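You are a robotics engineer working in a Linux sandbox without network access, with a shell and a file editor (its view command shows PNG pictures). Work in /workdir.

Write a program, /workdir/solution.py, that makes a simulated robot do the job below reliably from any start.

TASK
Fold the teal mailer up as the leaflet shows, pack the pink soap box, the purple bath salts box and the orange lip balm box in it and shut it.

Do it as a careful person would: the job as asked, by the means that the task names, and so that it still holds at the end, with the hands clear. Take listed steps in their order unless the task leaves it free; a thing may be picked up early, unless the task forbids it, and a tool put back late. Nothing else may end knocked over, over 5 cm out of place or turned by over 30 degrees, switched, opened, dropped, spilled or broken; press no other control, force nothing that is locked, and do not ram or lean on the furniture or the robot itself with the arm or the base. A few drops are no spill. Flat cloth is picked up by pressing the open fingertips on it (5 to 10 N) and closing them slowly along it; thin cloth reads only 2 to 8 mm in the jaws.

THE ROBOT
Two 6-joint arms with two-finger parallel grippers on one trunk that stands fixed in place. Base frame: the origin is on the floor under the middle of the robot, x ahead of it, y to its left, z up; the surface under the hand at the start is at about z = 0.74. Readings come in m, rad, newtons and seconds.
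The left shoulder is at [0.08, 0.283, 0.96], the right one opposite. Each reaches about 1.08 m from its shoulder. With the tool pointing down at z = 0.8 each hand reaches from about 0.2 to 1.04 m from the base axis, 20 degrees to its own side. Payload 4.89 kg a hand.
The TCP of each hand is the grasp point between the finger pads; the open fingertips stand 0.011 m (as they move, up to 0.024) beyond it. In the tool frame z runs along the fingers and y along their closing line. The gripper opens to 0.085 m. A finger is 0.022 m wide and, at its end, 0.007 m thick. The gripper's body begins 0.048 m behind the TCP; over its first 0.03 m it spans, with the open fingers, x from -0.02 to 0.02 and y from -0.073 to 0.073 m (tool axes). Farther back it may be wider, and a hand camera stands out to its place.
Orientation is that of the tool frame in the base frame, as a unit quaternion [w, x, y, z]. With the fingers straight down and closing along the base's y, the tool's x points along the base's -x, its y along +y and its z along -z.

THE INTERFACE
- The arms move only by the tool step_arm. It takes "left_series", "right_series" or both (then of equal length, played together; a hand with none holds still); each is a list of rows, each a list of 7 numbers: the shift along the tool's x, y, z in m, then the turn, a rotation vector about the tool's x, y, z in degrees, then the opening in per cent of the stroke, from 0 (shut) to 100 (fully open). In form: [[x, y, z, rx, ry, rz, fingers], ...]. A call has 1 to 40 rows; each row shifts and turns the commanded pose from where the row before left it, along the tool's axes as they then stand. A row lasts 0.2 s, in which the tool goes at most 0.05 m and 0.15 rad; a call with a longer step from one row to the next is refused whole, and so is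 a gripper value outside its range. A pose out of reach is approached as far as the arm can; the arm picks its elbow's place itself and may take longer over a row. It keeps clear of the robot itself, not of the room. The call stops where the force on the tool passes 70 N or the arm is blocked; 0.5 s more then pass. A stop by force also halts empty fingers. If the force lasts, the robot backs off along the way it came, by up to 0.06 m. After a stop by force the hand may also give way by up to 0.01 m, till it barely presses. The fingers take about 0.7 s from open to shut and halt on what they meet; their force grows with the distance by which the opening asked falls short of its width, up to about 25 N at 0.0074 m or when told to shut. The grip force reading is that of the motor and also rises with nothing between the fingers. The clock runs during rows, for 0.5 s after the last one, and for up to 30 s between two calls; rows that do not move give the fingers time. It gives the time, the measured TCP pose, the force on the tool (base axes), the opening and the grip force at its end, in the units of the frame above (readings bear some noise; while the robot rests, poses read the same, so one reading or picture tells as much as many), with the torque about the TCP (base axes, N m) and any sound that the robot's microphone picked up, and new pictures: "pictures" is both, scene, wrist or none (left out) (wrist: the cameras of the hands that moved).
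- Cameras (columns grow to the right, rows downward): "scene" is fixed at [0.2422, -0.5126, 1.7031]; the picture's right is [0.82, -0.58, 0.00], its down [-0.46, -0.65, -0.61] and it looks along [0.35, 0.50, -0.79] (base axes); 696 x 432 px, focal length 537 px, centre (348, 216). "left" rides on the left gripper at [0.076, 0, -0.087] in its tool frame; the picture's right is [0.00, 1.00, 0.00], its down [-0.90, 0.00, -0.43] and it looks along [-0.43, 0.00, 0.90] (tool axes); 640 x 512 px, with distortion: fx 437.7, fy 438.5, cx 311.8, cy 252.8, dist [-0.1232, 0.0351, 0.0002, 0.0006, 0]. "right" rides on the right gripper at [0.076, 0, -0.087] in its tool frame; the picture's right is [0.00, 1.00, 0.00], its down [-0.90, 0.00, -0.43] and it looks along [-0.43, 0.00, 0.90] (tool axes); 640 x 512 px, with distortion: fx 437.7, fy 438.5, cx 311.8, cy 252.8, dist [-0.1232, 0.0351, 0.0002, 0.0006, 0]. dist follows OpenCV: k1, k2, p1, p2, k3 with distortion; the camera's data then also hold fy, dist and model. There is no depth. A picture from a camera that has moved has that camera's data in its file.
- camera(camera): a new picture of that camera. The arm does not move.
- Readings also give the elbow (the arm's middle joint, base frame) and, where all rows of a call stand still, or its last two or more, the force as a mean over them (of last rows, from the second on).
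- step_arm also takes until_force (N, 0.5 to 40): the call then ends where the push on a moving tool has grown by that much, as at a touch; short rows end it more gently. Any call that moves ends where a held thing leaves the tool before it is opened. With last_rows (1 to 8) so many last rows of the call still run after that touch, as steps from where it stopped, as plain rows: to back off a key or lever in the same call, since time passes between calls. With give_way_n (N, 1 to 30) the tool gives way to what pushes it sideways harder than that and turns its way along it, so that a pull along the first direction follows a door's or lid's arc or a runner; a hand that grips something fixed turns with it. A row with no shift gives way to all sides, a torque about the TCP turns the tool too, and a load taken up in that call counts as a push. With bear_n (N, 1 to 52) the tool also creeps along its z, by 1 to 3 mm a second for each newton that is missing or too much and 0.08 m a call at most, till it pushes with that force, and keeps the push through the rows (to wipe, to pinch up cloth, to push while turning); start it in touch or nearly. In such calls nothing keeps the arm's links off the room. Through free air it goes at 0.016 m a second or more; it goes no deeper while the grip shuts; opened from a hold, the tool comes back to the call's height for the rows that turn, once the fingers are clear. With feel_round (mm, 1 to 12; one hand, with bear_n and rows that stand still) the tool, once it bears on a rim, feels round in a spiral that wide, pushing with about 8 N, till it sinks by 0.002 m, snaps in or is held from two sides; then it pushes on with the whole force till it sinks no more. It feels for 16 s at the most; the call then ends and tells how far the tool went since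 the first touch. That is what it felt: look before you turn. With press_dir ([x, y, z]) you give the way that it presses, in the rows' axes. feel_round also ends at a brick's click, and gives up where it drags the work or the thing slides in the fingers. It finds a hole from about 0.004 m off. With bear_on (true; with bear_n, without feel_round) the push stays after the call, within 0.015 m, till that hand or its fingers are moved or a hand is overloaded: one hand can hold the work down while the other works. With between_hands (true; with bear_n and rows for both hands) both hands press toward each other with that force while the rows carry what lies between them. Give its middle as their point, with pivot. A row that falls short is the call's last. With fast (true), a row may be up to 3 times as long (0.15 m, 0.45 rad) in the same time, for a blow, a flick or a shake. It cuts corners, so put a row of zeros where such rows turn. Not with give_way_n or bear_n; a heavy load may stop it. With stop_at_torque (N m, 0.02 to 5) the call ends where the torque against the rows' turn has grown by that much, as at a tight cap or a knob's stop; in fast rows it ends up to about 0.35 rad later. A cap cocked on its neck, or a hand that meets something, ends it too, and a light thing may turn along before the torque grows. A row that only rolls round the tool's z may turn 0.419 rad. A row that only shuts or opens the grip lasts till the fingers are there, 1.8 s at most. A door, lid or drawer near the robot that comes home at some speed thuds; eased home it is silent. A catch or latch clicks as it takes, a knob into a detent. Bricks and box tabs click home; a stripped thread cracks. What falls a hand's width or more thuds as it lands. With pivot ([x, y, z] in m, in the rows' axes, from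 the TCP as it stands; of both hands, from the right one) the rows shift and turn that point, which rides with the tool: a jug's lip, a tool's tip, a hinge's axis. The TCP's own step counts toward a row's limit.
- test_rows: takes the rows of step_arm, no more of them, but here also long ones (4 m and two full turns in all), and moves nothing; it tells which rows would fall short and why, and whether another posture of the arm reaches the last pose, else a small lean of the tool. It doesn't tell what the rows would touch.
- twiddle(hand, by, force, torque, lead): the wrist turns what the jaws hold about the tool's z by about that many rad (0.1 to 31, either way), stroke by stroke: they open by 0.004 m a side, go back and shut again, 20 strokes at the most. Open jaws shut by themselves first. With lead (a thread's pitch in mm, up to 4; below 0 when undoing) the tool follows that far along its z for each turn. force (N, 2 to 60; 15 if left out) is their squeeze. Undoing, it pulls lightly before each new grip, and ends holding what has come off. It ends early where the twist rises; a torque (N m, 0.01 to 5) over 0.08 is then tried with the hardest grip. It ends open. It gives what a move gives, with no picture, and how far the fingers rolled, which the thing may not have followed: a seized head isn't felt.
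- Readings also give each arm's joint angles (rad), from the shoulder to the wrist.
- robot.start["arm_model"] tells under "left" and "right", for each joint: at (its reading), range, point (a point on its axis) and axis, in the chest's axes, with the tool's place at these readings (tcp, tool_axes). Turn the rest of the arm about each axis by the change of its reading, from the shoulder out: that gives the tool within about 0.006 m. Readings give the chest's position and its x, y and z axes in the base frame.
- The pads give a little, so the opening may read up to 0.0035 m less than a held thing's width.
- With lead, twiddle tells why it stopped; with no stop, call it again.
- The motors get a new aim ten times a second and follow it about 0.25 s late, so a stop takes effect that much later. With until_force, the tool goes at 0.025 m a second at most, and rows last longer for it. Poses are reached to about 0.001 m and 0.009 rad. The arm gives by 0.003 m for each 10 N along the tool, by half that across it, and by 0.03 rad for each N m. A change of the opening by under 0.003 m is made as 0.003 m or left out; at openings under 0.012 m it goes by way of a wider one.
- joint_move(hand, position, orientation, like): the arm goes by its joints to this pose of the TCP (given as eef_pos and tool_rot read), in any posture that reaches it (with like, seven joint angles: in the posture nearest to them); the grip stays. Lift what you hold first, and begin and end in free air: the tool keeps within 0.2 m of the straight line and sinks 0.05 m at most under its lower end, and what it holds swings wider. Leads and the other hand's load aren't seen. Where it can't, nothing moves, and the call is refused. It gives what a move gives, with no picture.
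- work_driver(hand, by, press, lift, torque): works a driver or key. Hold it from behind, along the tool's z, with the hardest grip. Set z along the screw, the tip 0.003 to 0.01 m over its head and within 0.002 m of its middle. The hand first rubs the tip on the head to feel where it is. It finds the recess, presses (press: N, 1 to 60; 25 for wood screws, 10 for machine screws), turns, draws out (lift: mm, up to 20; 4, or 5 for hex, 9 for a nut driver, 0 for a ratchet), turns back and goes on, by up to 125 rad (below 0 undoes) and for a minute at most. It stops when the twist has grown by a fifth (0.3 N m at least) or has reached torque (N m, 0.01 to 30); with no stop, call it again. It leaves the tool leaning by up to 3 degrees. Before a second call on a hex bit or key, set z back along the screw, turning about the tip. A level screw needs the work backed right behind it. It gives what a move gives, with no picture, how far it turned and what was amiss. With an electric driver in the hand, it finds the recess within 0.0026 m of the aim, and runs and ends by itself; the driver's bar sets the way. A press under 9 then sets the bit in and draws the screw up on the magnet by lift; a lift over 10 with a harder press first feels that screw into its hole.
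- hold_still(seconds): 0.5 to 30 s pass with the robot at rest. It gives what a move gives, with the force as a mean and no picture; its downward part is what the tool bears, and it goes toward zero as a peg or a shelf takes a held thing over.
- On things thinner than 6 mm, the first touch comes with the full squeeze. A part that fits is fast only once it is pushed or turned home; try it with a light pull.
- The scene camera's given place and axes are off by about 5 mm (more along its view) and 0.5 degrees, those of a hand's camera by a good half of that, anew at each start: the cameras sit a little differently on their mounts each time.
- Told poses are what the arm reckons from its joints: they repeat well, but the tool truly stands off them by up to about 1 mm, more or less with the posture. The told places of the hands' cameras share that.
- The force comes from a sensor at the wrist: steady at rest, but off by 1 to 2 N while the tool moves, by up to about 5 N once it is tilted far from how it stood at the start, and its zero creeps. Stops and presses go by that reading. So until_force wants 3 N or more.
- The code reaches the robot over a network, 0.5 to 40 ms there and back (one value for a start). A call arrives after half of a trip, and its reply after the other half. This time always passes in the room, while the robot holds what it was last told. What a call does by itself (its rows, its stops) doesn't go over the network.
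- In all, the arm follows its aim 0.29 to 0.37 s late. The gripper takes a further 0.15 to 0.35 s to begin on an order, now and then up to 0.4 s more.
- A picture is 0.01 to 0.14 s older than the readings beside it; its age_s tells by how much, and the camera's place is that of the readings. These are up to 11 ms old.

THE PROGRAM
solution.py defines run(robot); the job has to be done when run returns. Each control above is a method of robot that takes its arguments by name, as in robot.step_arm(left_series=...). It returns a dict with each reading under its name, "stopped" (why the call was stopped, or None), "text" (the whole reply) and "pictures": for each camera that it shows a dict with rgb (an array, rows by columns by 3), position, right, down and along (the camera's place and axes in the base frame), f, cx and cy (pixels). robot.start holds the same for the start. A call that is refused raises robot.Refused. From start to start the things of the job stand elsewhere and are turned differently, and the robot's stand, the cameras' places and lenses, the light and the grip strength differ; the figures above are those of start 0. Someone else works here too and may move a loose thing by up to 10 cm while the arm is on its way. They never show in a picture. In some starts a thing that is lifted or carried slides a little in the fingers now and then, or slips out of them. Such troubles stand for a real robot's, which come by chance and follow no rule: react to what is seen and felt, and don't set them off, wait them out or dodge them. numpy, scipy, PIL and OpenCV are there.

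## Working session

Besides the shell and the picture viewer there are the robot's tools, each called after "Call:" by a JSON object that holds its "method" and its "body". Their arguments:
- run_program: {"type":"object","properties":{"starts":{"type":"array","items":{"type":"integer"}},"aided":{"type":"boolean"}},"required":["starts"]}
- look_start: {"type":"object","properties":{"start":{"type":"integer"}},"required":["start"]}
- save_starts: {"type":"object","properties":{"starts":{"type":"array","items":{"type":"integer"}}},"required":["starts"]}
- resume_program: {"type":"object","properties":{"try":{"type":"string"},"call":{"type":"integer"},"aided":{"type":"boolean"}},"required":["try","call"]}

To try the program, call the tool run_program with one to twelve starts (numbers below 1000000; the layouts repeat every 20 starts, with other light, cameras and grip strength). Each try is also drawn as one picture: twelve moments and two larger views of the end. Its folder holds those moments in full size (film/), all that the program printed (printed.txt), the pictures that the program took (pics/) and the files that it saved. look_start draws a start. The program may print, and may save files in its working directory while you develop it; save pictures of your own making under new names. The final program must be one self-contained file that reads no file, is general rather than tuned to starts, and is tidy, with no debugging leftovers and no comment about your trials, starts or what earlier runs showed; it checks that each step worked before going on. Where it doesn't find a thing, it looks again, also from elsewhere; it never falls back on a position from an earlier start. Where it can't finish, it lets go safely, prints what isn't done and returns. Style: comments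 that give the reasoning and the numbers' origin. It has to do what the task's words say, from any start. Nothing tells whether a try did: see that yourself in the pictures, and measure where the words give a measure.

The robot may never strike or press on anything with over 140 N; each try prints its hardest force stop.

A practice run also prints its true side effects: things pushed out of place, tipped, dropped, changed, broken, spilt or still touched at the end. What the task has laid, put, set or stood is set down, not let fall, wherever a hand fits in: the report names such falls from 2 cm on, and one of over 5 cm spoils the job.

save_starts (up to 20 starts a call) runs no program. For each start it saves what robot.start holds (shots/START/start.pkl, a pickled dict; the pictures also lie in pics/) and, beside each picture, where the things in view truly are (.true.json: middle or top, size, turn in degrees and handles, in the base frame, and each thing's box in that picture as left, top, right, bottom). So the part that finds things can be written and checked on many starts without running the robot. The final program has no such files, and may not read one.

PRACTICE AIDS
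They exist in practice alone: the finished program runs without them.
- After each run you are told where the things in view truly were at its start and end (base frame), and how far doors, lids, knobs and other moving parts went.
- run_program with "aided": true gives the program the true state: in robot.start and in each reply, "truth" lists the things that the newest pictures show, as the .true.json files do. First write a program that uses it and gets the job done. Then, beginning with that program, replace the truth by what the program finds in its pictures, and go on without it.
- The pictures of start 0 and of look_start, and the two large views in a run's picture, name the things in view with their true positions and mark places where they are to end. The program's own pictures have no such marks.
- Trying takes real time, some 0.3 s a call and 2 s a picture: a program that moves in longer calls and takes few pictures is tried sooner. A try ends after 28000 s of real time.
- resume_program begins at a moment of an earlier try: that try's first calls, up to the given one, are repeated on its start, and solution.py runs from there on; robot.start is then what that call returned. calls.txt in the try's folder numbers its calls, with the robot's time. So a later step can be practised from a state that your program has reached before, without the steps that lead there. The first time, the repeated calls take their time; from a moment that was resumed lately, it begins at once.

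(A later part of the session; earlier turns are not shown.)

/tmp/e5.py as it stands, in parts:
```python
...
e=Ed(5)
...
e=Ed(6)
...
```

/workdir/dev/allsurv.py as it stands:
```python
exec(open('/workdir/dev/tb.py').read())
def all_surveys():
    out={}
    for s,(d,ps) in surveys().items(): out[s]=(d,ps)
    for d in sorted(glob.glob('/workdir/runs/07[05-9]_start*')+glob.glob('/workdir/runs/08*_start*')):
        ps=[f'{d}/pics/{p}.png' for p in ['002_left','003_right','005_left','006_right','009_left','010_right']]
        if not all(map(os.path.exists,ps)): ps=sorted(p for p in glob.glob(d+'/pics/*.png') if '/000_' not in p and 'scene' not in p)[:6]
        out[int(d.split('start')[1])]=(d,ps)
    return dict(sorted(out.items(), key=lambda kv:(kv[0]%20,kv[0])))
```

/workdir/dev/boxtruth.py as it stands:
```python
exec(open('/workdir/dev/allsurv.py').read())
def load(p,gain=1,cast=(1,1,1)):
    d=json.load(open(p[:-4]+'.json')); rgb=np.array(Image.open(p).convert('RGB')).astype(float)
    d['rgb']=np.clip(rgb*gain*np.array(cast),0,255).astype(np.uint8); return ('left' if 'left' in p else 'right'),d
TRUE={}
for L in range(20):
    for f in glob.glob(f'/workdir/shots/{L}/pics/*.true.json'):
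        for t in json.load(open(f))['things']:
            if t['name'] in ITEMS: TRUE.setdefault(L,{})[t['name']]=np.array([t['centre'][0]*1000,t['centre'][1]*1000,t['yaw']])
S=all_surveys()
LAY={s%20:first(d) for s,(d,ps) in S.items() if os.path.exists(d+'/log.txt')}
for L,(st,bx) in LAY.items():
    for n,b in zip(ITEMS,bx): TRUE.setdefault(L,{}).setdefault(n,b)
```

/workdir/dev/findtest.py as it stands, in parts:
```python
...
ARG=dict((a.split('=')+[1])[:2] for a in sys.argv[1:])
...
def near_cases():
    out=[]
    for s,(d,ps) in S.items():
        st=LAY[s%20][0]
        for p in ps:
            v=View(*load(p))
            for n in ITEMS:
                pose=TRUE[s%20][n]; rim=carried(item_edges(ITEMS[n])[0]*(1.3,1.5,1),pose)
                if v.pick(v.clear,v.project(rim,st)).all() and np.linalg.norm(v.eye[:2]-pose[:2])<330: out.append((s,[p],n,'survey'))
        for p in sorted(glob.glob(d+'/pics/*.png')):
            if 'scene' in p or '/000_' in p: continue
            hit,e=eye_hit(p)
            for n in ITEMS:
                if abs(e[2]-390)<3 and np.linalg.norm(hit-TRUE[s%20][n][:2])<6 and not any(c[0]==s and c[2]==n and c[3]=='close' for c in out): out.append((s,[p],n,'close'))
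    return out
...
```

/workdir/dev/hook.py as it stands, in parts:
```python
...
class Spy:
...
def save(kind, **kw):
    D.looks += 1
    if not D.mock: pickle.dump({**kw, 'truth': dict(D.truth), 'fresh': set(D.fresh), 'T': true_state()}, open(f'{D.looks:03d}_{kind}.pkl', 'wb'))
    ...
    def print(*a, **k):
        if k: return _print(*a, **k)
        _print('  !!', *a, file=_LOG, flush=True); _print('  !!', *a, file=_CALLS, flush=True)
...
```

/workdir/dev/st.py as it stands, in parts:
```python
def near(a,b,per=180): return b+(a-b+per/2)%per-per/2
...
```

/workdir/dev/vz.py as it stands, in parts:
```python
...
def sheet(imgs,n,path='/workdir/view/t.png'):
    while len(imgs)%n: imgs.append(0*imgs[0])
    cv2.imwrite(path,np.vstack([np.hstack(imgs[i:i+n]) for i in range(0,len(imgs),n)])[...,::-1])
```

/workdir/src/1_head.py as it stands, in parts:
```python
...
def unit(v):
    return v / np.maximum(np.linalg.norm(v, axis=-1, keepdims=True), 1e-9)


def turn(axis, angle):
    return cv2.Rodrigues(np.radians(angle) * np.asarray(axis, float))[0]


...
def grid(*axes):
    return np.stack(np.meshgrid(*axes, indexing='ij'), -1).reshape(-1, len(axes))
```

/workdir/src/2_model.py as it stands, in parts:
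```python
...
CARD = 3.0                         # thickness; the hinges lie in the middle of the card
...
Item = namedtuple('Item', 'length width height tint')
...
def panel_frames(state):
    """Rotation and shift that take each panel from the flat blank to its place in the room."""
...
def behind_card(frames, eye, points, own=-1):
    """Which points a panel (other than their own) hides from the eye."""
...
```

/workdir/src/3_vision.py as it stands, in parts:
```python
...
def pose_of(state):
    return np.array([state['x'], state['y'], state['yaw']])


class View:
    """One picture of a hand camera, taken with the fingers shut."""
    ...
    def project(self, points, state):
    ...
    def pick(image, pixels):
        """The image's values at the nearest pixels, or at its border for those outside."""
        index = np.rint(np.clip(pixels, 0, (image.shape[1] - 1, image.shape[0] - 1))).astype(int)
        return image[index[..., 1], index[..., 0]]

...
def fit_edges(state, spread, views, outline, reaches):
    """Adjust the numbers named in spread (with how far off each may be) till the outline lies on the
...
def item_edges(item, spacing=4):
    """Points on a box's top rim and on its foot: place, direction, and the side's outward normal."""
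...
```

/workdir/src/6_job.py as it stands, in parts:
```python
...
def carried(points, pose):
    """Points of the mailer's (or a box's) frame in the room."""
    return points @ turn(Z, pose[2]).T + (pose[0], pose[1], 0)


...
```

View /tmp/sheet.png

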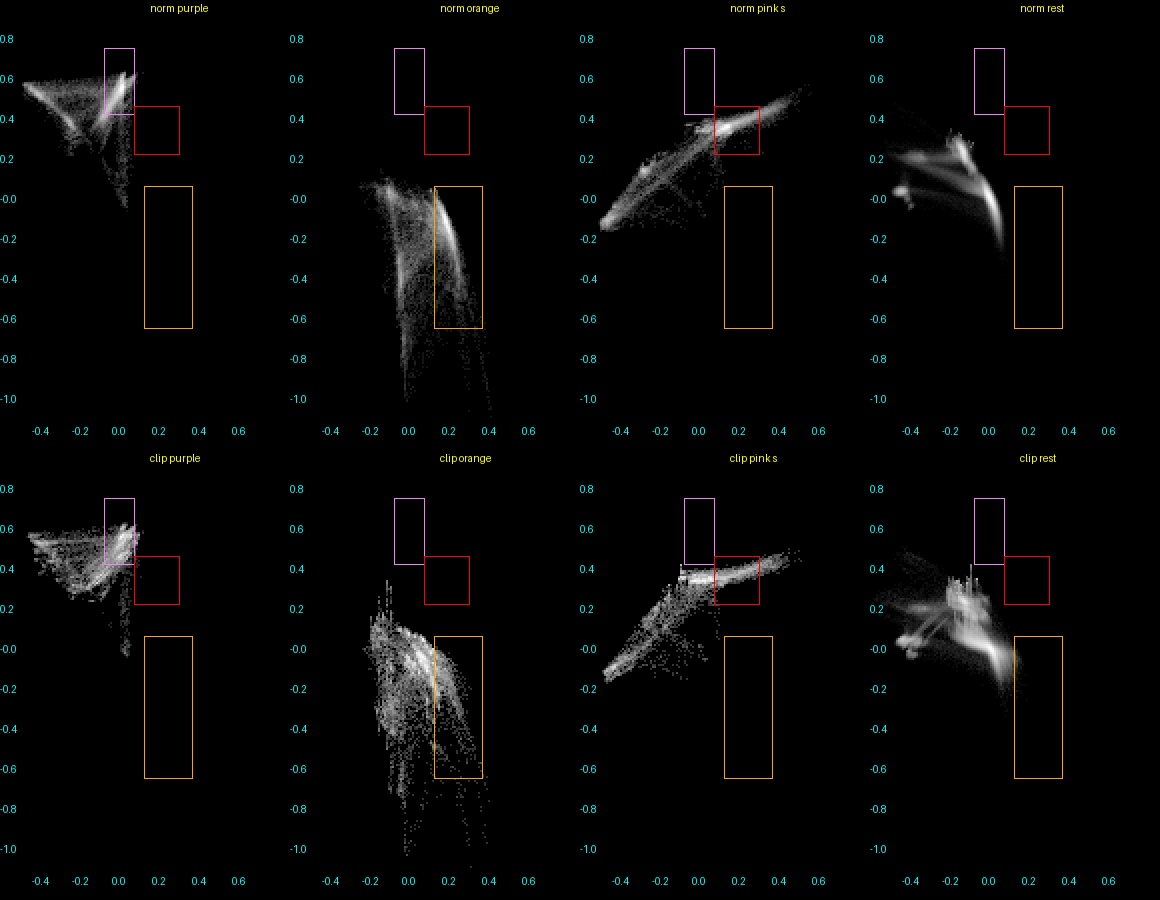

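```bash
cd /workdir; cat > dev/find2.py <<'E'
ITEMS = {'purple bath salts box': Item(70, 46, 18, [((-0.15, 0.42), (0.07, 0.75))]),
         'orange lip balm box': Item(66, 30, 18, [((0.13, -0.65), (0.36, 0.06)), ((-0.2, -1.2), (0, -0.2)), ((0, -2.5), (1, -0.4))]),
         'pink soap box': Item(70, 46, 20, [((0.07, 0.25), (0.55, 0.5)), ((-0.05, 0.31), (0.07, 0.41))])}
LEAST=float(ARG.get('least',0.0))
def fit_top(item, views, masks, state, middle):
    place, along, outward = item_edges(item)
    rim = ~outward.any(1)
    inside = grid(*(np.linspace(-0.44, 0.44, 6) * size for size in item[:2]), [item.height])
    shifts = middle + grid(np.arange(-22, 23, 2.0), np.arange(-22, 23, 2.0), [0])
    across = 2 * np.cross(along[rim], Z)
    showing = np.array([view.pick(view.clear, view.project(middle + 1.5*inside, state)).mean() for view in views])
    used = np.flatnonzero(showing > 0.9 * showing.max())
    best = (-1, None)
    for yaw in range(0, 180, 5):
        axes, score = turn(Z, yaw), np.zeros(len(shifts))
        for view, mask in ((views[k], masks[k]) for k in used):
            def values(image, points):
                return view.pick(image, view.project(shifts[:, None] + points @ axes.T, state))
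            jump = np.linalg.norm(values(view.log, place[rim] + across) - values(view.log, place[rim] - across), axis=-1)
            side_shows = across @ axes.T @ (view.eye - middle) > 0
            beside = np.where(side_shows[:, None], place[~rim], place[rim]) + 2 * across
            score += ((jump / (jump + 0.25) * values(view.clear, place[rim])).mean(1) + 0.5 * values(mask, inside).mean(1)
                      + values(view.other, inside).mean(1) - values(view.other, beside).mean(1)) / len(used)
        if score.max() > best[0]:
            best = score.max(), dict(zip('xyz', shifts[np.argmax(score)]), yaw=yaw)
    return best

def find_item(item, views, state, around, span):
    masks = [np.float32(np.any([((view.tint > low) & (view.tint < high)).all(-1) for low, high in item.tint], 0) & view.lit)
             for view in views]
    card = panel_frames(state)
    ticks = np.arange(-span, span + 1, 3.0)
    cells = grid(around[0] + ticks, around[1] + ticks, [item.height])
    patches = [view.pick(mask, view.project(cells, state)) for view, mask in zip(views, masks)]
    cover = cv2.GaussianBlur(np.max(patches, 0).reshape(len(ticks), -1), (0, 0), 3.5).ravel()
    tops=[(-1,None)]
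    while len(tops)<4 and cover.max() > 0.1:
        middle = cells[np.argmax(cover)] * (1, 1, 0)
        cover[np.linalg.norm(cells - middle, axis=1) < 60] = 0
        tops.append(fit_top(item, views, masks, state, middle))
    best=max(tops,key=lambda t:t[0]); SCORE[0]=best[0]
    if best[0]<LEAST: return None
    place, along, outward = item_edges(item)
    rim = ~outward.any(1)
    def outline(pose, eye):
        def placed(trial, points=place):
            return points @ turn(Z, trial['yaw']).T + (trial['x'], trial['y'], trial['z'])
        axes = turn(Z, pose['yaw'])
        shows = rim | ((unit(eye - placed(pose)) * (outward @ axes.T)).sum(1) > 0.15)
        shows &= ~behind_card(card, eye, placed(pose) + 2 * CARD * Z * ~rim[:, None])
        return (lambda trial: placed(trial, place[shows])), along[shows] @ axes.T, None

    pose = fit_edges({**state, **best[1]}, {'x': 5, 'y': 5, 'z': 1, 'yaw': 5}, views, outline, (5, 3, 2))
    return pose_of(pose)
E
for a in "" gain=1.15 wide "wide hide"; do echo "== $a"; python3 dev/findtest.py file=dev/find2.py $a; done
```

```text
== 
purple 90 missed 0 bad 1 time 0.7 err95 [5.  6.  0.9] score [1.81 1.85 1.94 2.02]
   bad 2/006_r(1 10 0 s2.01)
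orange 62 missed 0 bad 5 time 0.4 err95 [4.  5.8 0.8] score [1.1  1.47 1.88 2.  ]
   bad 0/006_r(3 12 10 s2.14) 0/010_r(1 8 0 s2.14) 100/006_r(2 6 10 s2.15) 160/006_r(0 9 10 s2.03) 180/006_r(3 8 10 s2.10)
pink s 79 missed 0 bad 2 time 0.6 err95 [4.9 4.9 0.8] score [1.61 1.78 1.94 2.06]
   bad 114/009_l(2 15 1 s1.64) 234/009_l(5 12 0 s1.62)
== gain=1.15
purple 90 missed 1 bad 1 time 0.7 err95 [5. 6. 1.] score [1.43 1.64 1.88 2.  ]
   missed 34/010_r(-1.00)
   bad 2/006_r(1 10 0 s1.99)
orange 62 missed 0 bad 7 time 0.4 err95 [5.3 5.6 0.8] score [0.72 1.06 1.2  1.82]
   bad 0/006_r(3 12 10 s2.14) 0/010_r(1 9 4 s2.09) 100/006_r(1 6 10 s2.14) 100/010_r(3 4 9 s2.11) 160/006_r(4 13 0 s1.47) 160/010_r(1 7 9 s1.39) 33/006_r(0 10 0 s1.29)
pink s 79 missed 0 bad 2 time 0.5 err95 [5.1 4.9 0.8] score [1.11 1.4  1.76 2.05]
   bad 123/005_l(11 4 0 s1.06) 114/009_l(2 15 2 s1.66)
== wide
purple 62 missed 0 bad 1 time 1.6 err95 [5.5 4.4 0.8] score [1.47 1.63 1.73 1.94]
   bad 0/002_l(3 3 5 s1.83)
orange 62 missed 0 bad 2 time 1.0 err95 [4.3 6.  1.2] score [1.13 1.3  1.67 1.96]
   bad 151/002_l(1 2 9 s2.03) 154/002_l(1 0 5 s1.60)
pink s 62 missed 0 bad 3 time 1.7 err95 [5.4 4.8 0.8] score [1.59 1.62 1.84 2.04]
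   bad 114/002_l(2 15 1 s1.67) 234/002_l(299 481 37 s1.67) 38/002_l(365 297 3 s1.64)
== wide hide
purple 62 missed 62 bad 0 time 0.1
   top scores [('0/002_l', -1.0), ('100/002_l', -1.0), ('160/002_l', -1.0), ('180/002_l', -1.0), ('1/002_l', -1.0)]
orange 62 missed 59 bad 3 time 0.1
   top scores [('234/002_l', 1.13), ('251/002_l', 1.12), ('123/002_l', 0.7), ('0/002_l', -1.0), ('1/002_l', -1.0)]
pink s 62 missed 16 bad 46 time 0.9
   top scores [('136/002_l', 1.76), ('139/002_l', 1.7), ('234/002_l', 1.67), ('123/002_l', 1.66), ('151/002_l', 1.65)]
```

```bash
cd /workdir; cat > dev/showfit.py <<'E'
exec(open('/workdir/dev/boxtruth.py').read())
import sys
from PIL import ImageDraw
ARG={};SCORE=[0]
if sys.argv[1]!='-': exec(open(sys.argv[1]).read())
cs=sys.argv[2:]; im=Image.new('RGB',(min(6,len(cs))*240,((len(cs)+5)//6)*240))
for i,c in enumerate(cs):
    s,k,n,*g=c.split('/'); s=int(s); n=[x for x in ITEMS if x.startswith(n)][0]; p=glob.glob(S[s][0]+f'/pics/{int(k):03d}_*.png')[0]
    h,d=load(p,float(g[0]) if g else 1); v=View(h,d); st=LAY[s%20][0]; true=TRUE[s%20][n]; it=ITEMS[n]
    f=find_item(it,[v],st,true[:2]+(11,-17),130)
    cx,cy=np.int32(v.project(np.array([*true[:2],9.]),st)); a=Image.fromarray(d['rgb']).crop((cx-48,cy-48,cx+48,cy+48)).resize((240,240),Image.BICUBIC); D=ImageDraw.Draw(a)
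    for pose,col in ((true,'lime'),(f,'blue')):
        if pose is None: continue
        q=(v.project(carried(np.array([(1,1,2),(1,-1,2),(-1,-1,2),(-1,1,2),(1,1,2)])*np.array(it[:3])/2,pose),st)-(cx-48.5,cy-48.5))*2.5
        D.line([tuple(x) for x in q],fill=col)
    D.text((2,2),c+' %.2f'%SCORE[0],fill='black'); im.paste(a,((i%6)*240,(i//6)*240))
im.save('/tmp/sheet.png')
E
python3 dev/showfit.py dev/find2.py 0/6/or 160/6/or 180/6/or 33/6/or/1.15 114/9/pi 234/9/pi 123/5/pi/1.15 34/10/pu/1.15 187/6/or 187/347/or 234/9/or 2/6/pu
```

```text
(no output)
```

View /tmp/sheet.png

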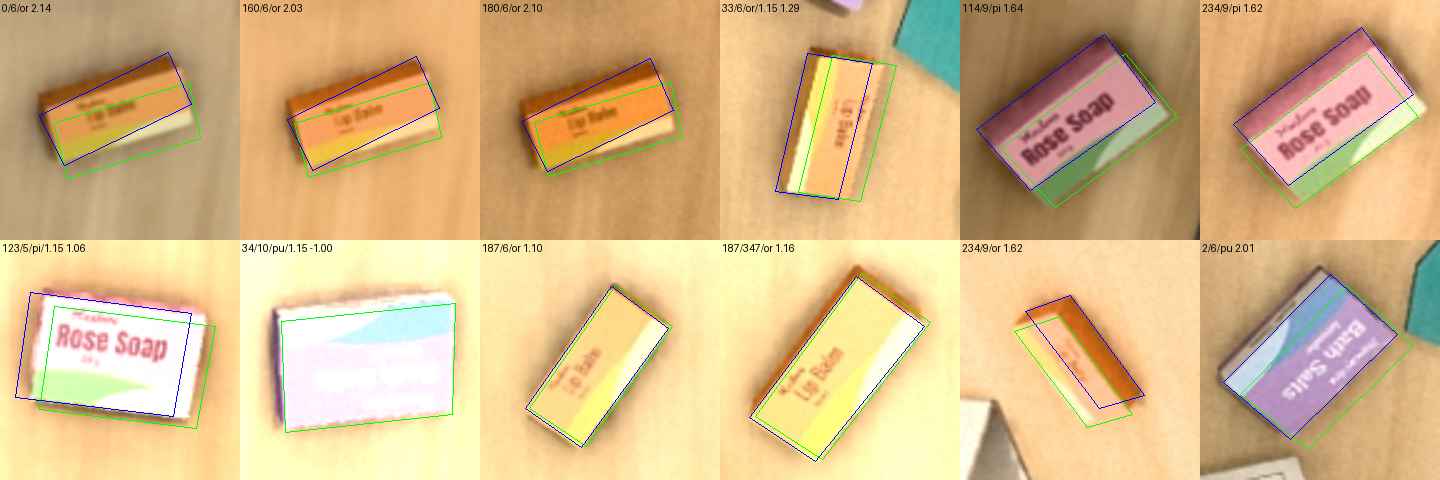

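```bash
cd /workdir; cat > dev/find2.py <<'E'
ITEMS = {'purple bath salts box': Item(70, 46, 18, [((-0.15, 0.42), (0.07, 0.75))]),
         'orange lip balm box': Item(66, 30, 18, [((0.13, -0.65), (0.36, 0.06)), ((-0.2, -1.2), (0, -0.2)), ((0, -2.5), (1, -0.4))]),
         'pink soap box': Item(70, 46, 20, [((0.07, 0.25), (0.55, 0.5)), ((-0.05, 0.31), (0.07, 0.41))])}
LEAST=float(ARG.get('least',0.0)); WF=float(ARG.get('wf',1)); WC=float(ARG.get('wc',0.5))
def fit_box(item, views, masks, state, middle):
    place, along, outward = item_edges(item, 6)
    rim, foot = place[~outward.any(1)], place[outward.any(1)]
    across = 2 * outward[outward.any(1)]
    top = grid(*(np.linspace(-0.44, 0.44, 6) * size for size in item[:2]), [item.height])
    shifts = middle + grid(np.arange(-22, 23, 2.0), np.arange(-22, 23, 2.0), [0])
    showing = np.array([view.pick(view.clear, view.project(middle + 1.5*top, state)).mean() for view in views])
    used = np.flatnonzero(showing > 0.9 * showing.max())
    best = (-1, None)
    for yaw in range(0, 180, 5):
        axes, score = turn(Z, yaw), np.zeros(len(shifts))
        for view, mask in ((views[k], masks[k]) for k in used):
            def values(image, points):
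                return view.pick(image, view.project(shifts[:, None] + points @ axes.T, state))
            def edge(points):
                jump = np.linalg.norm(values(view.log, points + across) - values(view.log, points - across), axis=-1)
                return (jump / (jump + 0.25) * values(view.clear, points)).mean(1)
            side_shows = across @ axes.T @ (view.eye - middle) > 0
            border = np.where(side_shows[:, None], foot, rim)
            score += ((edge(rim) + edge(border)) / 2 + WC * values(mask, top).mean(1)
                      + (values(view.other, top).mean(1) + WF*values(view.other, border - 1.5*across).mean(1))/(1+WF)
                      - values(view.other, border + 2 * across).mean(1)) / len(used)
        if score.max() > best[0]:
            best = score.max(), dict(zip('xyz', shifts[np.argmax(score)]), yaw=yaw)
    return best

def colour_of(item, view):
    return np.float32(np.any([((view.tint > low) & (view.tint < high)).all(-1) for low, high in item.tint], 0) & view.lit)

def find_item(item, views, state, around, span):
    card = panel_frames(state)
    ticks = np.arange(-span, span + 1, 3.0)
    cells = grid(around[0] + ticks, around[1] + ticks, [item.height])
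    pixels=[view.project(cells, state) for view in views]
    def cover_of(item):
        patches = [view.pick(colour_of(item, view), where) for view, where in zip(views, pixels)]
        return cv2.GaussianBlur(np.max(patches, 0).reshape(len(ticks), -1), (0, 0), 3.5).ravel()
    cover = cover_of(item) - sum(cover_of(other) for other in ITEMS.values() if other is not item)
    masks = [colour_of(item, view) for view in views]
    tops=[(-1,None)]
    while len(tops)<4 and cover.max() > 0.1:
        middle = cells[np.argmax(cover)] * (1, 1, 0)
        cover[np.linalg.norm(cells - middle, axis=1) < 60] = 0
        tops.append(fit_box(item, views, masks, state, middle))
    best=max(tops,key=lambda t:t[0]); SCORE[0]=best[0]
    if best[0]<LEAST: return None
    place, along, outward = item_edges(item)
    rim = ~outward.any(1)
    def outline(pose, eye):
        def placed(trial, points=place):
            return points @ turn(Z, trial['yaw']).T + (trial['x'], trial['y'], trial['z'])
        axes = turn(Z, pose['yaw'])
        shows = rim | ((unit(eye - placed(pose)) * (outward @ axes.T)).sum(1) > 0.15)
        shows &= ~behind_card(card, eye, placed(pose) + 2 * CARD * Z * ~rim[:, None])
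        return (lambda trial: placed(trial, place[shows])), along[shows] @ axes.T, None

    pose = fit_edges({**state, **best[1]}, {'x': 5, 'y': 5, 'z': 1, 'yaw': 5}, views, outline, (5, 3, 2))
    return pose_of(pose)
E
for a in "" gain=1.15 wide "wide hide"; do echo "== $a"; python3 dev/findtest.py file=dev/find2.py $a; done
```

```text
== 
purple 90 missed 0 bad 1 time 0.8 err95 [5.1 6.  1. ] score [1.75 1.81 1.88 1.98]
   bad 2/006_r(1 10 0 s2.00)
orange 62 missed 0 bad 4 time 0.5 err95 [4.  5.8 0.8] score [1.14 1.48 1.79 1.97]
   bad 0/006_r(3 12 10 s2.04) 0/010_r(1 8 0 s2.11) 100/006_r(2 6 10 s2.07) 160/006_r(0 9 10 s1.94)
pink s 79 missed 0 bad 0 time 0.7 err95 [5.  4.9 0.8] score [1.55 1.6  1.85 2.01]
== gain=1.15
purple 90 missed 1 bad 1 time 0.8 err95 [4.9 6.  1. ] score [1.46 1.53 1.82 1.96]
   missed 34/010_r(-1.00)
   bad 2/006_r(1 10 0 s1.97)
orange 62 missed 0 bad 6 time 0.5 err95 [4.1 5.8 1. ] score [0.66 1.07 1.18 1.78]
   bad 0/006_r(3 12 10 s2.04) 0/010_r(2 10 7 s1.98) 100/006_r(1 6 9 s2.06) 160/006_r(0 13 0 s1.42) 180/010_r(3 7 6 s2.01) 123/006_r(0 1 7 s1.31)
pink s 79 missed 0 bad 0 time 0.6 err95 [5.5 4.9 0.8] score [0.98 1.24 1.7  2.  ]
== wide
purple 62 missed 0 bad 0 time 1.5 err95 [5.6 4.6 0.8] score [1.49 1.58 1.68 1.89]
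orange 62 missed 0 bad 2 time 1.1 err95 [4.3 5.9 1. ] score [1.14 1.3  1.61 1.91]
   bad 151/002_l(1 1 9 s1.91) 154/002_l(1 0 5 s1.42)
pink s 62 missed 0 bad 1 time 1.1 err95 [5.4 4.8 0.8] score [1.54 1.57 1.74 2.  ]
   bad 38/002_l(11 3 0 s1.41)
== wide hide
purple 62 missed 62 bad 0 time 0.1
   top scores [('0/002_l', -1.0), ('100/002_l', -1.0), ('160/002_l', -1.0), ('180/002_l', -1.0), ('1/002_l', -1.0)]
orange 62 missed 60 bad 2 time 0.2
   top scores [('251/002_l', 1.04), ('123/002_l', 0.59), ('160/002_l', -1.0), ('0/002_l', -1.0), ('1/002_l', -1.0)]
pink s 62 missed 62 bad 0 time 0.1
   top scores [('0/002_l', -1.0), ('100/002_l', -1.0), ('160/002_l', -1.0), ('180/002_l', -1.0), ('1/002_l', -1.0)]
```

```bash
cd /workdir; python3 -c "
import pickle,collections;c=pickle.load(open('dev/near.pkl','rb'));print(collections.Counter((x[2][:4],x[3]) for x in c))"
sed -i "s/jump \/ (jump + 0.25)/jump \/ (jump + KJ)/; s/^LEAST=/KJ=float(ARG.get('kj',0.25)); WE=float(ARG.get('we',0.5)); LEAST=/; s/((edge(rim) + edge(border)) \/ 2/((edge(rim)*WE + edge(border)*0.5)/" dev/find2.py
for a in "kj=0.12" "wc=0.2" "we=1" "we=1.5 kj=0.15 wc=0.25"; do for g in 1 1.15; do echo "== $a $g"; python3 dev/findtest.py file=dev/find2.py item=orange gain=$g $a; done; done
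```

```text
Counter({('purp', 'survey'): 90, ('pink', 'survey'): 79, ('oran', 'survey'): 62})
== kj=0.12 1
orange 62 missed 0 bad 5 time 0.5 err95 [4.  5.8 0.8] score [1.28 1.61 1.93 2.11]
   bad 0/006_r(3 12 10 s2.18) 0/010_r(1 8 0 s2.22) 100/006_r(2 6 10 s2.21) 160/006_r(0 9 10 s2.09) 35/006_r(1 0 5 s2.08)
== kj=0.12 1.15
orange 62 missed 0 bad 7 time 0.4 err95 [4.2 5.8 1. ] score [0.81 1.21 1.32 1.9 ]
   bad 0/006_r(2 12 9 s2.18) 0/010_r(1 9 4 s2.12) 100/006_r(1 6 9 s2.20) 100/010_r(3 4 9 s2.14) 160/006_r(0 13 0 s1.57) 180/010_r(3 7 6 s2.15) 123/006_r(0 1 7 s1.44)
== wc=0.2 1
orange 62 missed 0 bad 4 time 0.5 err95 [4.  5.8 0.8] score [1.09 1.4  1.62 1.73]
   bad 0/006_r(3 12 10 s1.74) 0/010_r(1 8 0 s1.86) 100/006_r(1 6 9 s1.78) 160/006_r(0 9 10 s1.68)
== wc=0.2 1.15
orange 62 missed 0 bad 5 time 0.5 err95 [4.1 5.8 1. ] score [0.63 1.   1.11 1.62]
   bad 0/006_r(3 12 10 s1.75) 0/010_r(1 8 0 s1.73) 100/006_r(1 6 9 s1.78) 160/006_r(0 13 0 s1.22) 123/006_r(0 1 7 s1.19)
== we=1 1
orange 62 missed 0 bad 4 time 0.5 err95 [4.  5.8 0.8] score [1.48 1.81 2.14 2.31]
   bad 0/006_r(3 12 10 s2.36) 0/010_r(1 8 0 s2.49) 100/006_r(2 6 10 s2.40) 160/006_r(0 9 10 s2.24)
== we=1 1.15
orange 62 missed 0 bad 5 time 0.5 err95 [4.1 5.8 0.8] score [1.38 1.42 1.52 2.13]
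   bad 0/006_r(3 12 10 s2.37) 0/010_r(1 8 0 s2.35) 100/006_r(1 6 9 s2.40) 160/006_r(0 13 0 s1.69) 187/006_r(15 1 0 s0.87)
== we=1.5 kj=0.15 wc=0.25 1
orange 62 missed 0 bad 3 time 0.6 err95 [4.  5.8 0.8] score [1.96 2.27 2.5  2.63]
   bad 0/006_r(3 12 10 s2.65) 0/010_r(1 8 0 s2.82) 100/006_r(1 6 9 s2.70)
== we=1.5 kj=0.15 wc=0.25 1.15
orange 62 missed 0 bad 4 time 0.6 err95 [4.1 5.8 0.8] score [1.23 1.84 1.94 2.51]
   bad 0/006_r(3 12 10 s2.65) 0/010_r(1 8 0 s2.68) 100/006_r(1 6 9 s2.70) 160/006_r(0 13 0 s2.02)
```

```bash
cd /workdir; python3 - <<'E'
p='/workdir/dev/findtest.py'; s=open(p).read()
s=s.replace("np.linalg.norm(hit-TRUE[s%20][n][:2])<6 and","abs(e[0]-min(TRUE[s%20][n][0]-130,720))<12 and (abs(e[1]-TRUE[s%20][n][1])<12 or (TRUE[s%20][n][1]>e[1]>310 and abs(hit[1]-TRUE[s%20][n][1])<70)) and")
s=s.replace("abs(e[2]-390)<3","abs(e[2]-390)<6")
open(p,'w').write(s)
E
rm dev/near.pkl; cat >> dev/find2.py <<'E'
PALE=float(ARG.get('pale',0.1))
_init=View.__init__
def _new(self,hand,picture):
    _init(self,hand,picture)
    wood=np.float32(self.wood)
    around=cv2.blur(self.log[...,1]*wood,(61,61))/(cv2.blur(wood,(61,61))+1e-6)
    self.other=np.maximum(self.other,self.wood&(self.log[...,1]>around+PALE))
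View.__init__=_new
E
for g in 1 1.15; do for a in "pale=9" "pale=0.08"; do echo "== $a $g"; python3 dev/findtest.py file=dev/find2.py item=orange gain=$g $a; done; done; python3 -c "
import pickle,collections;c=pickle.load(open('dev/near.pkl','rb'));print(collections.Counter((x[2][:4],x[3]) for x in c))"; echo == old; python3 dev/findtest.py
```

```text
== pale=9 1
orange 120 missed 0 bad 7 time 0.5 err95 [4.1 5.3 0.8] score [1.14 1.38 1.79 1.98]
   bad 0/006_r(3 12 10 s2.04) 0/010_r(1 8 0 s2.11) 100/006_r(2 6 10 s2.07) 160/006_r(0 9 10 s1.94) 102/354_rc(22 2 0 s1.28) 105/320_rc(31 46 0 s1.97) 11/033_lc(0 3 9 s2.06)
== pale=0.08 1
orange 120 missed 0 bad 4 time 0.6 err95 [4.  5.3 0.8] score [1.19 1.46 1.93 2.07]
   bad 0/006_r(2 9 0 s2.13) 0/010_r(1 8 0 s2.15) 102/354_rc(22 2 0 s1.33) 105/320_rc(31 46 0 s1.99)
== pale=9 1.15
orange 120 missed 0 bad 14 time 0.6 err95 [4.1 5.3 1. ] score [0.66 1.07 1.2  1.83]
   bad 0/006_r(3 12 10 s2.04) 0/010_r(2 10 7 s1.98) 100/006_r(1 6 9 s2.06) 160/006_r(0 13 0 s1.42) 180/010_r(3 7 6 s2.01) 22/333_rc(0 7 8 s1.33) 102/354_rc(3 1 7 s1.17) 123/006_r(0 1 7 s1.31)
== pale=0.08 1.15
orange 120 missed 0 bad 6 time 0.5 err95 [4.1 5.3 0.9] score [0.66 1.11 1.31 1.96]
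   bad 0/006_r(2 9 0 s2.13) 0/010_r(1 8 0 s2.15) 160/006_r(0 13 0 s1.29) 102/354_rc(22 2 0 s1.30) 105/320_rc(31 46 0 s1.97) 234/333_lc(11 4 5 s1.32)
Counter({('purp', 'survey'): 90, ('pink', 'survey'): 79, ('oran', 'survey'): 62, ('purp', 'close'): 62, ('oran', 'close'): 58, ('pink', 'close'): 56})
== old
purple 152 missed 0 bad 1 time 0.4 err95 [4.9 5.7 0.8] score [0. 0. 0. 0.]
   bad 2/006_r(1 10 0 s0.00)
orange 120 missed 4 bad 9 time 0.3 err95 [4.1 5.3 0.8] score [0. 0. 0. 0.]
   missed 2/010_r(0.00) 187/006_r(0.00) 187/347_rc(0.00) 33/033_lc(0.00)
   bad 0/006_r(3 12 10 s0.00) 0/010_r(1 8 0 s0.00) 100/006_r(1 6 10 s0.00) 160/006_r(0 9 11 s0.00) 160/010_r(0 5 5 s0.00) 102/354_rc(21 3 1 s0.00) 3/034_rc(2 1 7 s0.00) 105/320_rc(31 46 0 s0.00)
pink s 135 missed 1 bad 5 time 0.3 err95 [5.2 5.  0.7] score [0. 0. 0. 0.]
   missed 123/005_l(0.00)
   bad 11/459_lc(15 85 44 s0.00) 111/460_lc(12 83 45 s0.00) 151/461_lc(10 86 44 s0.00) 251/470_lc(12 86 45 s0.00) 36/367_lc(60 62 45 s0.00)
```

```bash
cd /workdir; sed -i "s/ARG.get('pale',0.1)/ARG.get('pale',0.08)/" dev/find2.py; python3 dev/showfit.py dev/find2.py 102/354/or 105/320/or 0/6/or 160/6/or/1.15 234/333/or/1.15 33/33/or
```

```text
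(no output)
```

View /tmp/sheet.png

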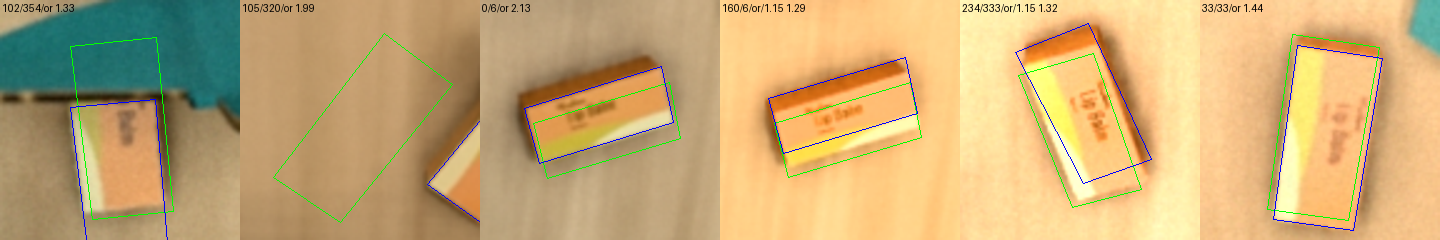

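```bash
cd /workdir; cat dev/it.py | head -40; cat dev/hook.py
```

```text
"""offline find_item test on all saved item looks"""
exec(open('/workdir/dev/vz.py').read())
import os
rows=[]; imgs=[]
for f in sorted(glob.glob('/workdir/runs/0*/*_item.pkl')):
    run,k=f.split('/')[-2],int(f.split('/')[-1][:3])
    if len(sys.argv)>1 and run<sys.argv[1]: continue
    d=pickle.load(open(f,'rb')); name=d['name']; t=d['truth'].get(name)
    if not t or name not in d['fresh'] or (d['span']==600 and not os.environ.get('ALL')): continue
    true=np.array([t['centre'][0]*1000,t['centre'][1]*1000,t['yaw']])
    if np.abs(true[:2]-d['around']).max()>d['span']: continue
    d=load(run,k,'item'); t0=time.time(); got=find_item(ITEMS[name],d['V'],d['state'],d['around'],d['span'])
    if got is None: print(run,k,name[:6],d['span'],'NONE'); e=np.array([99,99,0])
    else:
        true[2]=nearest(true[2],got[2],180); e=got-true; rows.append((d['span'],np.hypot(*e[:2]),abs(e[2])))
    if np.hypot(*e[:2])>float(os.environ.get('TOL',4)) or abs(e[2])>3:
        print(run,k,name[:6],d['span'],e,'tilt',t.get('tilt'),f'{time.time()-t0:.1f}s')
        v=d['V'][0]; img=d['raw'][0][1]['rgb'].copy(); c=v.project(np.array([*true[:2],10]),d['state'])
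        img=cv2.warpAffine(img,np.float32([[3,0,160-3*c[0]],[0,3,160-3*c[1]]]),(320,320))
        if got is not None:
            for p in v.project(box_rim(name,got),d['state']): cv2.circle(img,tuple(np.int32((p-c)*3+160)),1,(0,255,0),-1)
        imgs.append(img)
R=np.array(rows)
for s in np.unique(R[:,0]): r=R[R[:,0]==s]; print(s,len(r),'median',np.median(r[:,1:],0),'max',r[:,1:].max(0))
if imgs: sheet(imgs[:8],4)
# ================= development hook (not part of the final program) =================
import pickle, base64, time, traceback, os
np.set_printoptions(precision=1, suppress=True, linewidth=200)
_LOG, _CALLS = open('log.txt', 'w'), open('moves.txt', 'w')
def log(*a):
    print(*a, file=_LOG, flush=True); print(*a, file=_CALLS, flush=True)
_print = print
SHORT = {n: {'front wall': 'F', 'back wall': 'B', 'lid': 'lid', 'flap': 'flap'}.get(n) or n[0].upper() + {'outer wall': 'o', 'wall top': 't', 'inner wall': 'i', 'back ear': 'Be', 'front ear': 'Fe', 'wing': 'w'}[n.split(' ', 1)[1]] for n in HINGES}
TNAME = {n: 'teal mailer ' + n.replace('flap', 'tuck flap').replace(' wing', ' lid wing') for n in HINGES}
class D: truth = {}; fresh = set(); n = 0; last_move = 0; shown = {}; looks = 0; stage = 0; job = None; mock = False; t = 0
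def note(r):
    for t in r.get('truth', []):
        old = D.truth.get(t['name'])
        if old and (t['name'] in ITEMS or t['name'] == 'teal mailer') and np.linalg.norm(np.subtract(old['centre'], t['centre'])) > .015:
            _print(f"    ~ {t['name']} {fmt(1000 * np.subtract(t['centre'], old['centre']))} turn {t['yaw'] - old['yaw']:.0f} tilt {t.get('tilt')} call {D.n}", file=_CALLS, flush=True)
        D.truth[t['name']] = t; D.fresh.add(t['name'])
def true_state():
    m = D.truth.get('teal mailer')
    if not m: return None
    yaw = m['yaw']; t = D.truth.get('teal mailer back wall')
    if t and 'axis' in t and 'teal mailer back wall' in D.fresh:
        a = nearest(bearing(t['axis']), yaw, 180)
        if abs(a - yaw) < 1.5: yaw = (a + yaw) / 2
    return {'x': m['centre'][0] * 1000, 'y': m['centre'][1] * 1000, 'yaw': yaw, **{n: D.truth[TNAME[n]]['now'] for n in HINGES if TNAME[n] in D.truth}}
class Spy:
    def __init__(s, robot): s.r = robot; s.start = robot.start; s.Refused = robot.Refused; note(robot.start)
    def __getattr__(s, name):
        def f(**kw):
            r = getattr(s.r, name)(**kw); D.n += 1; note(r)
            if name != 'camera': D.last_move = D.n; D.t = r['time_s']
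            return r
        return f
def fmt(v): return '(' + ' '.join(f'{x:.1f}' for x in v) + ')'
_call = Hands.call
def call(self, control, **kw):
    _call(self, control, **kw); r = self.reading
    import sys
    f = sys._getframe(1)
    while f.f_code.co_name in ('move', 'move_both', 'press', 'grip', 'wait'): f = f.f_back
    T = true_state(); ch = ''
    if T:
        p = (np.array([T['x'], T['y'], 0]) - self.origin) @ self.frame
        if self.origin.any(): ch = f"M({p[0]:.0f} {p[1]:.0f} {nearest(T['yaw'] - bearing(self.frame[:, 0]), 0, 360):.0f})" + (f" tilt{D.truth['teal mailer']['tilt']}" if D.truth['teal mailer'].get('tilt') else '')
        for n in HINGES:
            if n in T and abs(T[n] - D.shown.get(n, 0)) > 1.5: D.shown[n] = T[n]; ch += f' {SHORT[n]}={T[n]:.0f}'
    hs = ' '.join(f"{h[0].upper()}{fmt(self.tip(h, True))} F{fmt(self.force(h))}" + (f" w{self.opening(h):.1f}" if .5 < self.opening(h) < 84 else '') for h in SIDE if h + '_series' in kw or np.linalg.norm(self.force(h)) > 6)
    odd = [l[:150] for l in r['text'].split('\n') if 'heard' in l or 'as far as' in l] + ([r['stopped'][:75]] if r['stopped'] else [])
    line = f"[{D.n}] {r['time_s']:.0f}s {f.f_code.co_name}: {hs} | {ch} " + ' '.join(odd)
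    _print(line, file=_CALLS, flush=True)
    if odd and 'left the tool' not in odd[-1] and 'grown' not in odd[-1]: _print('   ', line[:260], file=_LOG, flush=True)
Hands.call = call
def packed_views(views): return [(v.hand, {**v.raw, 'rgb': cv2.imencode('.png', v.raw['rgb'])[1]}) for v in views]
_vinit = View.__init__
def vinit(self, hand, picture):
    self.raw = picture; self.hand = hand
    if not D.mock: _vinit(self, hand, picture)
View.__init__ = vinit
def save(kind, **kw):
    D.looks += 1
    if not D.mock: pickle.dump({**kw, 'truth': dict(D.truth), 'fresh': set(D.fresh), 'T': true_state()}, open(f'{D.looks:03d}_{kind}.pkl', 'wb'))
_pictures = Job.pictures
def pictures(self, aims):
    D.fresh = set(); return _pictures(self, aims)
Job.pictures = pictures
_find = Job.find_mailer
def find_mailer(self, views, span, spin):
    prior, expected, t0 = dict(self.state), dict(self.expected), time.process_time()
    if D.mock:
        self.state = {**self.state, **(expected if self.table else {k: v for k, v in true_state().items() if k in ('x', 'y', 'yaw')})}; self.expected = {}; return True
    ok = _find(self, views, span, spin); T = true_state(); S = self.state
    save('mailer', views=packed_views(views), prior=prior, expected=expected, got=dict(S), free=set(self.free), span=span, spin=spin)
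    txt = f"  look {D.looks} (resume {D.last_move}) {'' if ok else 'LOST '}{time.process_time() - t0:.1f}s {fmt(pose_of(S))}"
    if T:
        T['yaw'] = nearest(T['yaw'], S['yaw'], 360); txt += f" err{fmt(pose_of(S) - pose_of(T))}"
        if not OVERRIDE:
            S, T, prior = ({**A, **{h + ' inner wall': A[h + ' inner wall'] + A.get(h + ' wall top', 0) for h in SIDE if h + ' inner wall' in A}} for A in (S, T, prior))
        if D.truth['teal mailer'].get('tilt'): txt += f" TILT{D.truth['teal mailer']['tilt']}"
        txt += ''.join(f" {SHORT[n]}={T[n]:.0f}" + (f"({S[n] - T[n]:+.0f})" + '?' * (TNAME[n] not in D.fresh) if abs(S[n] - T[n]) > 2.5 and not OVERRIDE else '') for n in HINGES if n in T and (TNAME[n] in D.fresh or not OVERRIDE) and not (n.endswith('ear') and n not in self.free) and 'top' not in n and (abs(T[n] - prior[n]) > 2.5 or (abs(S[n] - T[n]) > 2.5 and not OVERRIDE)))
        if OVERRIDE:
            self.state = {**S, **expected, **{k: v for k, v in T.items() if k not in TNAME or TNAME[k] in D.fresh}}; self.expected = {}; ok = True
    else: txt += ''.join(f" {SHORT[n]}={S[n]:.0f}" for n in HINGES if abs(S[n] - prior[n]) > 2.5)
    log(txt)
    if self.table: pickle.dump((D.stage, D.n, D.last_move, {k: v for k, v in vars(self).items() if k not in ('hands', 'views', 'table', 'last_look')}, {**vars(self.table), 'room': np.int8(np.clip(self.table.room, -60, 127))}), open(f'{D.looks:03d}_job.pkl', 'wb'))
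    return ok
Job.find_mailer = find_mailer
_again = Job.look_again
def look_again(self, hand):
    if D.mock: return
    D.fresh = set(); a = pose_of(self.state); prior = dict(self.state); got = []; _p = self.hands.picture
    self.hands.picture = lambda h: got.append(_p(h)) or got[-1]
    try: _again(self, hand)
    finally:
        del self.hands.picture
        T = true_state(); b = pose_of(self.state); save('again', views=packed_views(got), prior=prior, got=dict(self.state))
        if T: T['yaw'] = nearest(T['yaw'], b[2], 360)
        log(f'  again {D.looks} moved{fmt(b - a)}' + (f' err{fmt(b - pose_of(T))}' if T else ''))
Job.look_again = look_again
_card_at = Job.card_at
def card_at(self, hand, spots):
    if D.mock: return False
    got = []; _p = self.hands.picture
    self.hands.picture = lambda h: got.append(_p(h)) or got[-1]
    try: r = _card_at(self, hand, spots)
    finally: del self.hands.picture
    v = got[0]; px = v.project(carried(spots, pose_of(self.state)), self.state); save('card', views=packed_views(got), px=px)
    log(f'  card_at {D.looks} {v.pick(v.vote, px).mean():.2f}'); return r
Job.card_at = card_at
_find_item = find_item
def find_item(item, views, state, around, span):
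    name = next(n for n in ITEMS if ITEMS[n] is item); t = D.truth.get(name)
    true = t and np.array([t['centre'][0] * 1000, t['centre'][1] * 1000, t['yaw']])
    if D.mock:
        if span == 90: return np.array([*around, 0]) if D.carried == name else None
        return D.job.loose.get(name, true)
    got = _find_item(item, views, state, around, span)
    save('item', views=packed_views(views), name=name, state=dict(state), around=around, span=span, got=got)
    if got is None: txt = 'none'
    else:
        txt = fmt(got)
        if t: true[2] = nearest(true[2], got[2], 180); txt += ' err' + fmt(got - true)
    if span != 90 or got is not None or D.carried == name: log(f'  item {D.looks} {name.split()[0]} span {span}: {txt}')
    if OVERRIDE and t and name in D.fresh: return true if np.abs(true[:2] - around).max() < span else None
    return got
D.carried = None
_pick = Job.pick
def pick(self, name, hand, axes, span):
    log(f'  pick {name.split()[0]} {hand} span {span} cam {bearing(axes[:, 0]):.0f} lean {np.degrees(np.arcsin(axes[2, 0])):.0f} at {fmt(self.loose[name])}')
    h = _pick(self, name, hand, axes, span); D.carried = name
    if not D.mock: log(f"    held w{self.hands.opening(hand):.1f} f{self.hands.reading[hand + '_grasp_force']}")
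    return h
Job.pick = pick
_stages = Job.stages
def stages(self):
    log(f'table front {self.table.front:.0f} wall {self.table.wall:.0f} places', self.work_places().tolist())
    def spy(i, step):
        def attempt():
            D.stage = i; D.carried = None; log(f'== {step.name} [{D.n}] {D.t:.0f}s'); SPY.r.tag = step.name
            if STOP_AT and STOP_AT in step.name: raise SystemExit
            step.attempt()
        return step._replace(attempt=attempt)
    return [[spy(i, s) for s in stage] for i, stage in enumerate(_stages(self))][D.stage:]
Job.stages = stages
_cal = Job.calibrate
def calibrate(self):
    if D.mock:
        global fit_edges, on_teal
        fit_edges, on_teal = (lambda s, *a: s), (lambda *a: 1)
    _cal(self); log('  mounts', fmt([self.state[k] for k in MOUNT_SPREAD]), self.calibrated)
Job.calibrate = calibrate
SPLIT = {}
_move = Hands.move
def move(self, hand, way, **o):
    import sys
    n = SPLIT.get(sys._getframe(1).f_code.co_name)
    if not n or o.get('bear') or o.get('touch'): return _move(self, hand, way, **o)
    for i in range(0, len(way), n): _move(self, hand, way[i:i + n], **o)
Hands.move = move
_drag = Job.drag
def drag(self, place): log('  drag', fmt(pose_of(self.state)), '->', fmt(place)); _drag(self, place)
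Job.drag = drag
_survey = Job.survey
def survey(self):
    D.job = self
    if not RESUME: return _survey(self)
    import zlib
    D.stage, _, D.n, job, table = pickle.loads(zlib.decompress(base64.b64decode(RESUME)))
    vars(self).update(job); self.table = Table.__new__(Table); vars(self.table).update(table); self.table.room = np.float32(self.table.room); self.look()
Job.survey = survey
_run = run
def run(robot):
    global SPY, Table, print
    D.mock = type(robot).__name__ == 'Mock'
    if D.mock: Table = robot.mock_table(Table)
    def print(*a, **k):
        if k: return _print(*a, **k)
        _print('  !!', *a, file=_LOG, flush=True); _print('  !!', *a, file=_CALLS, flush=True)
    SPY = Spy(robot)
    try: _run(SPY)
    except SystemExit: pass
    except Exception: log(traceback.format_exc())
    log(f'end [{D.n}] {D.t:.0f}s')
```

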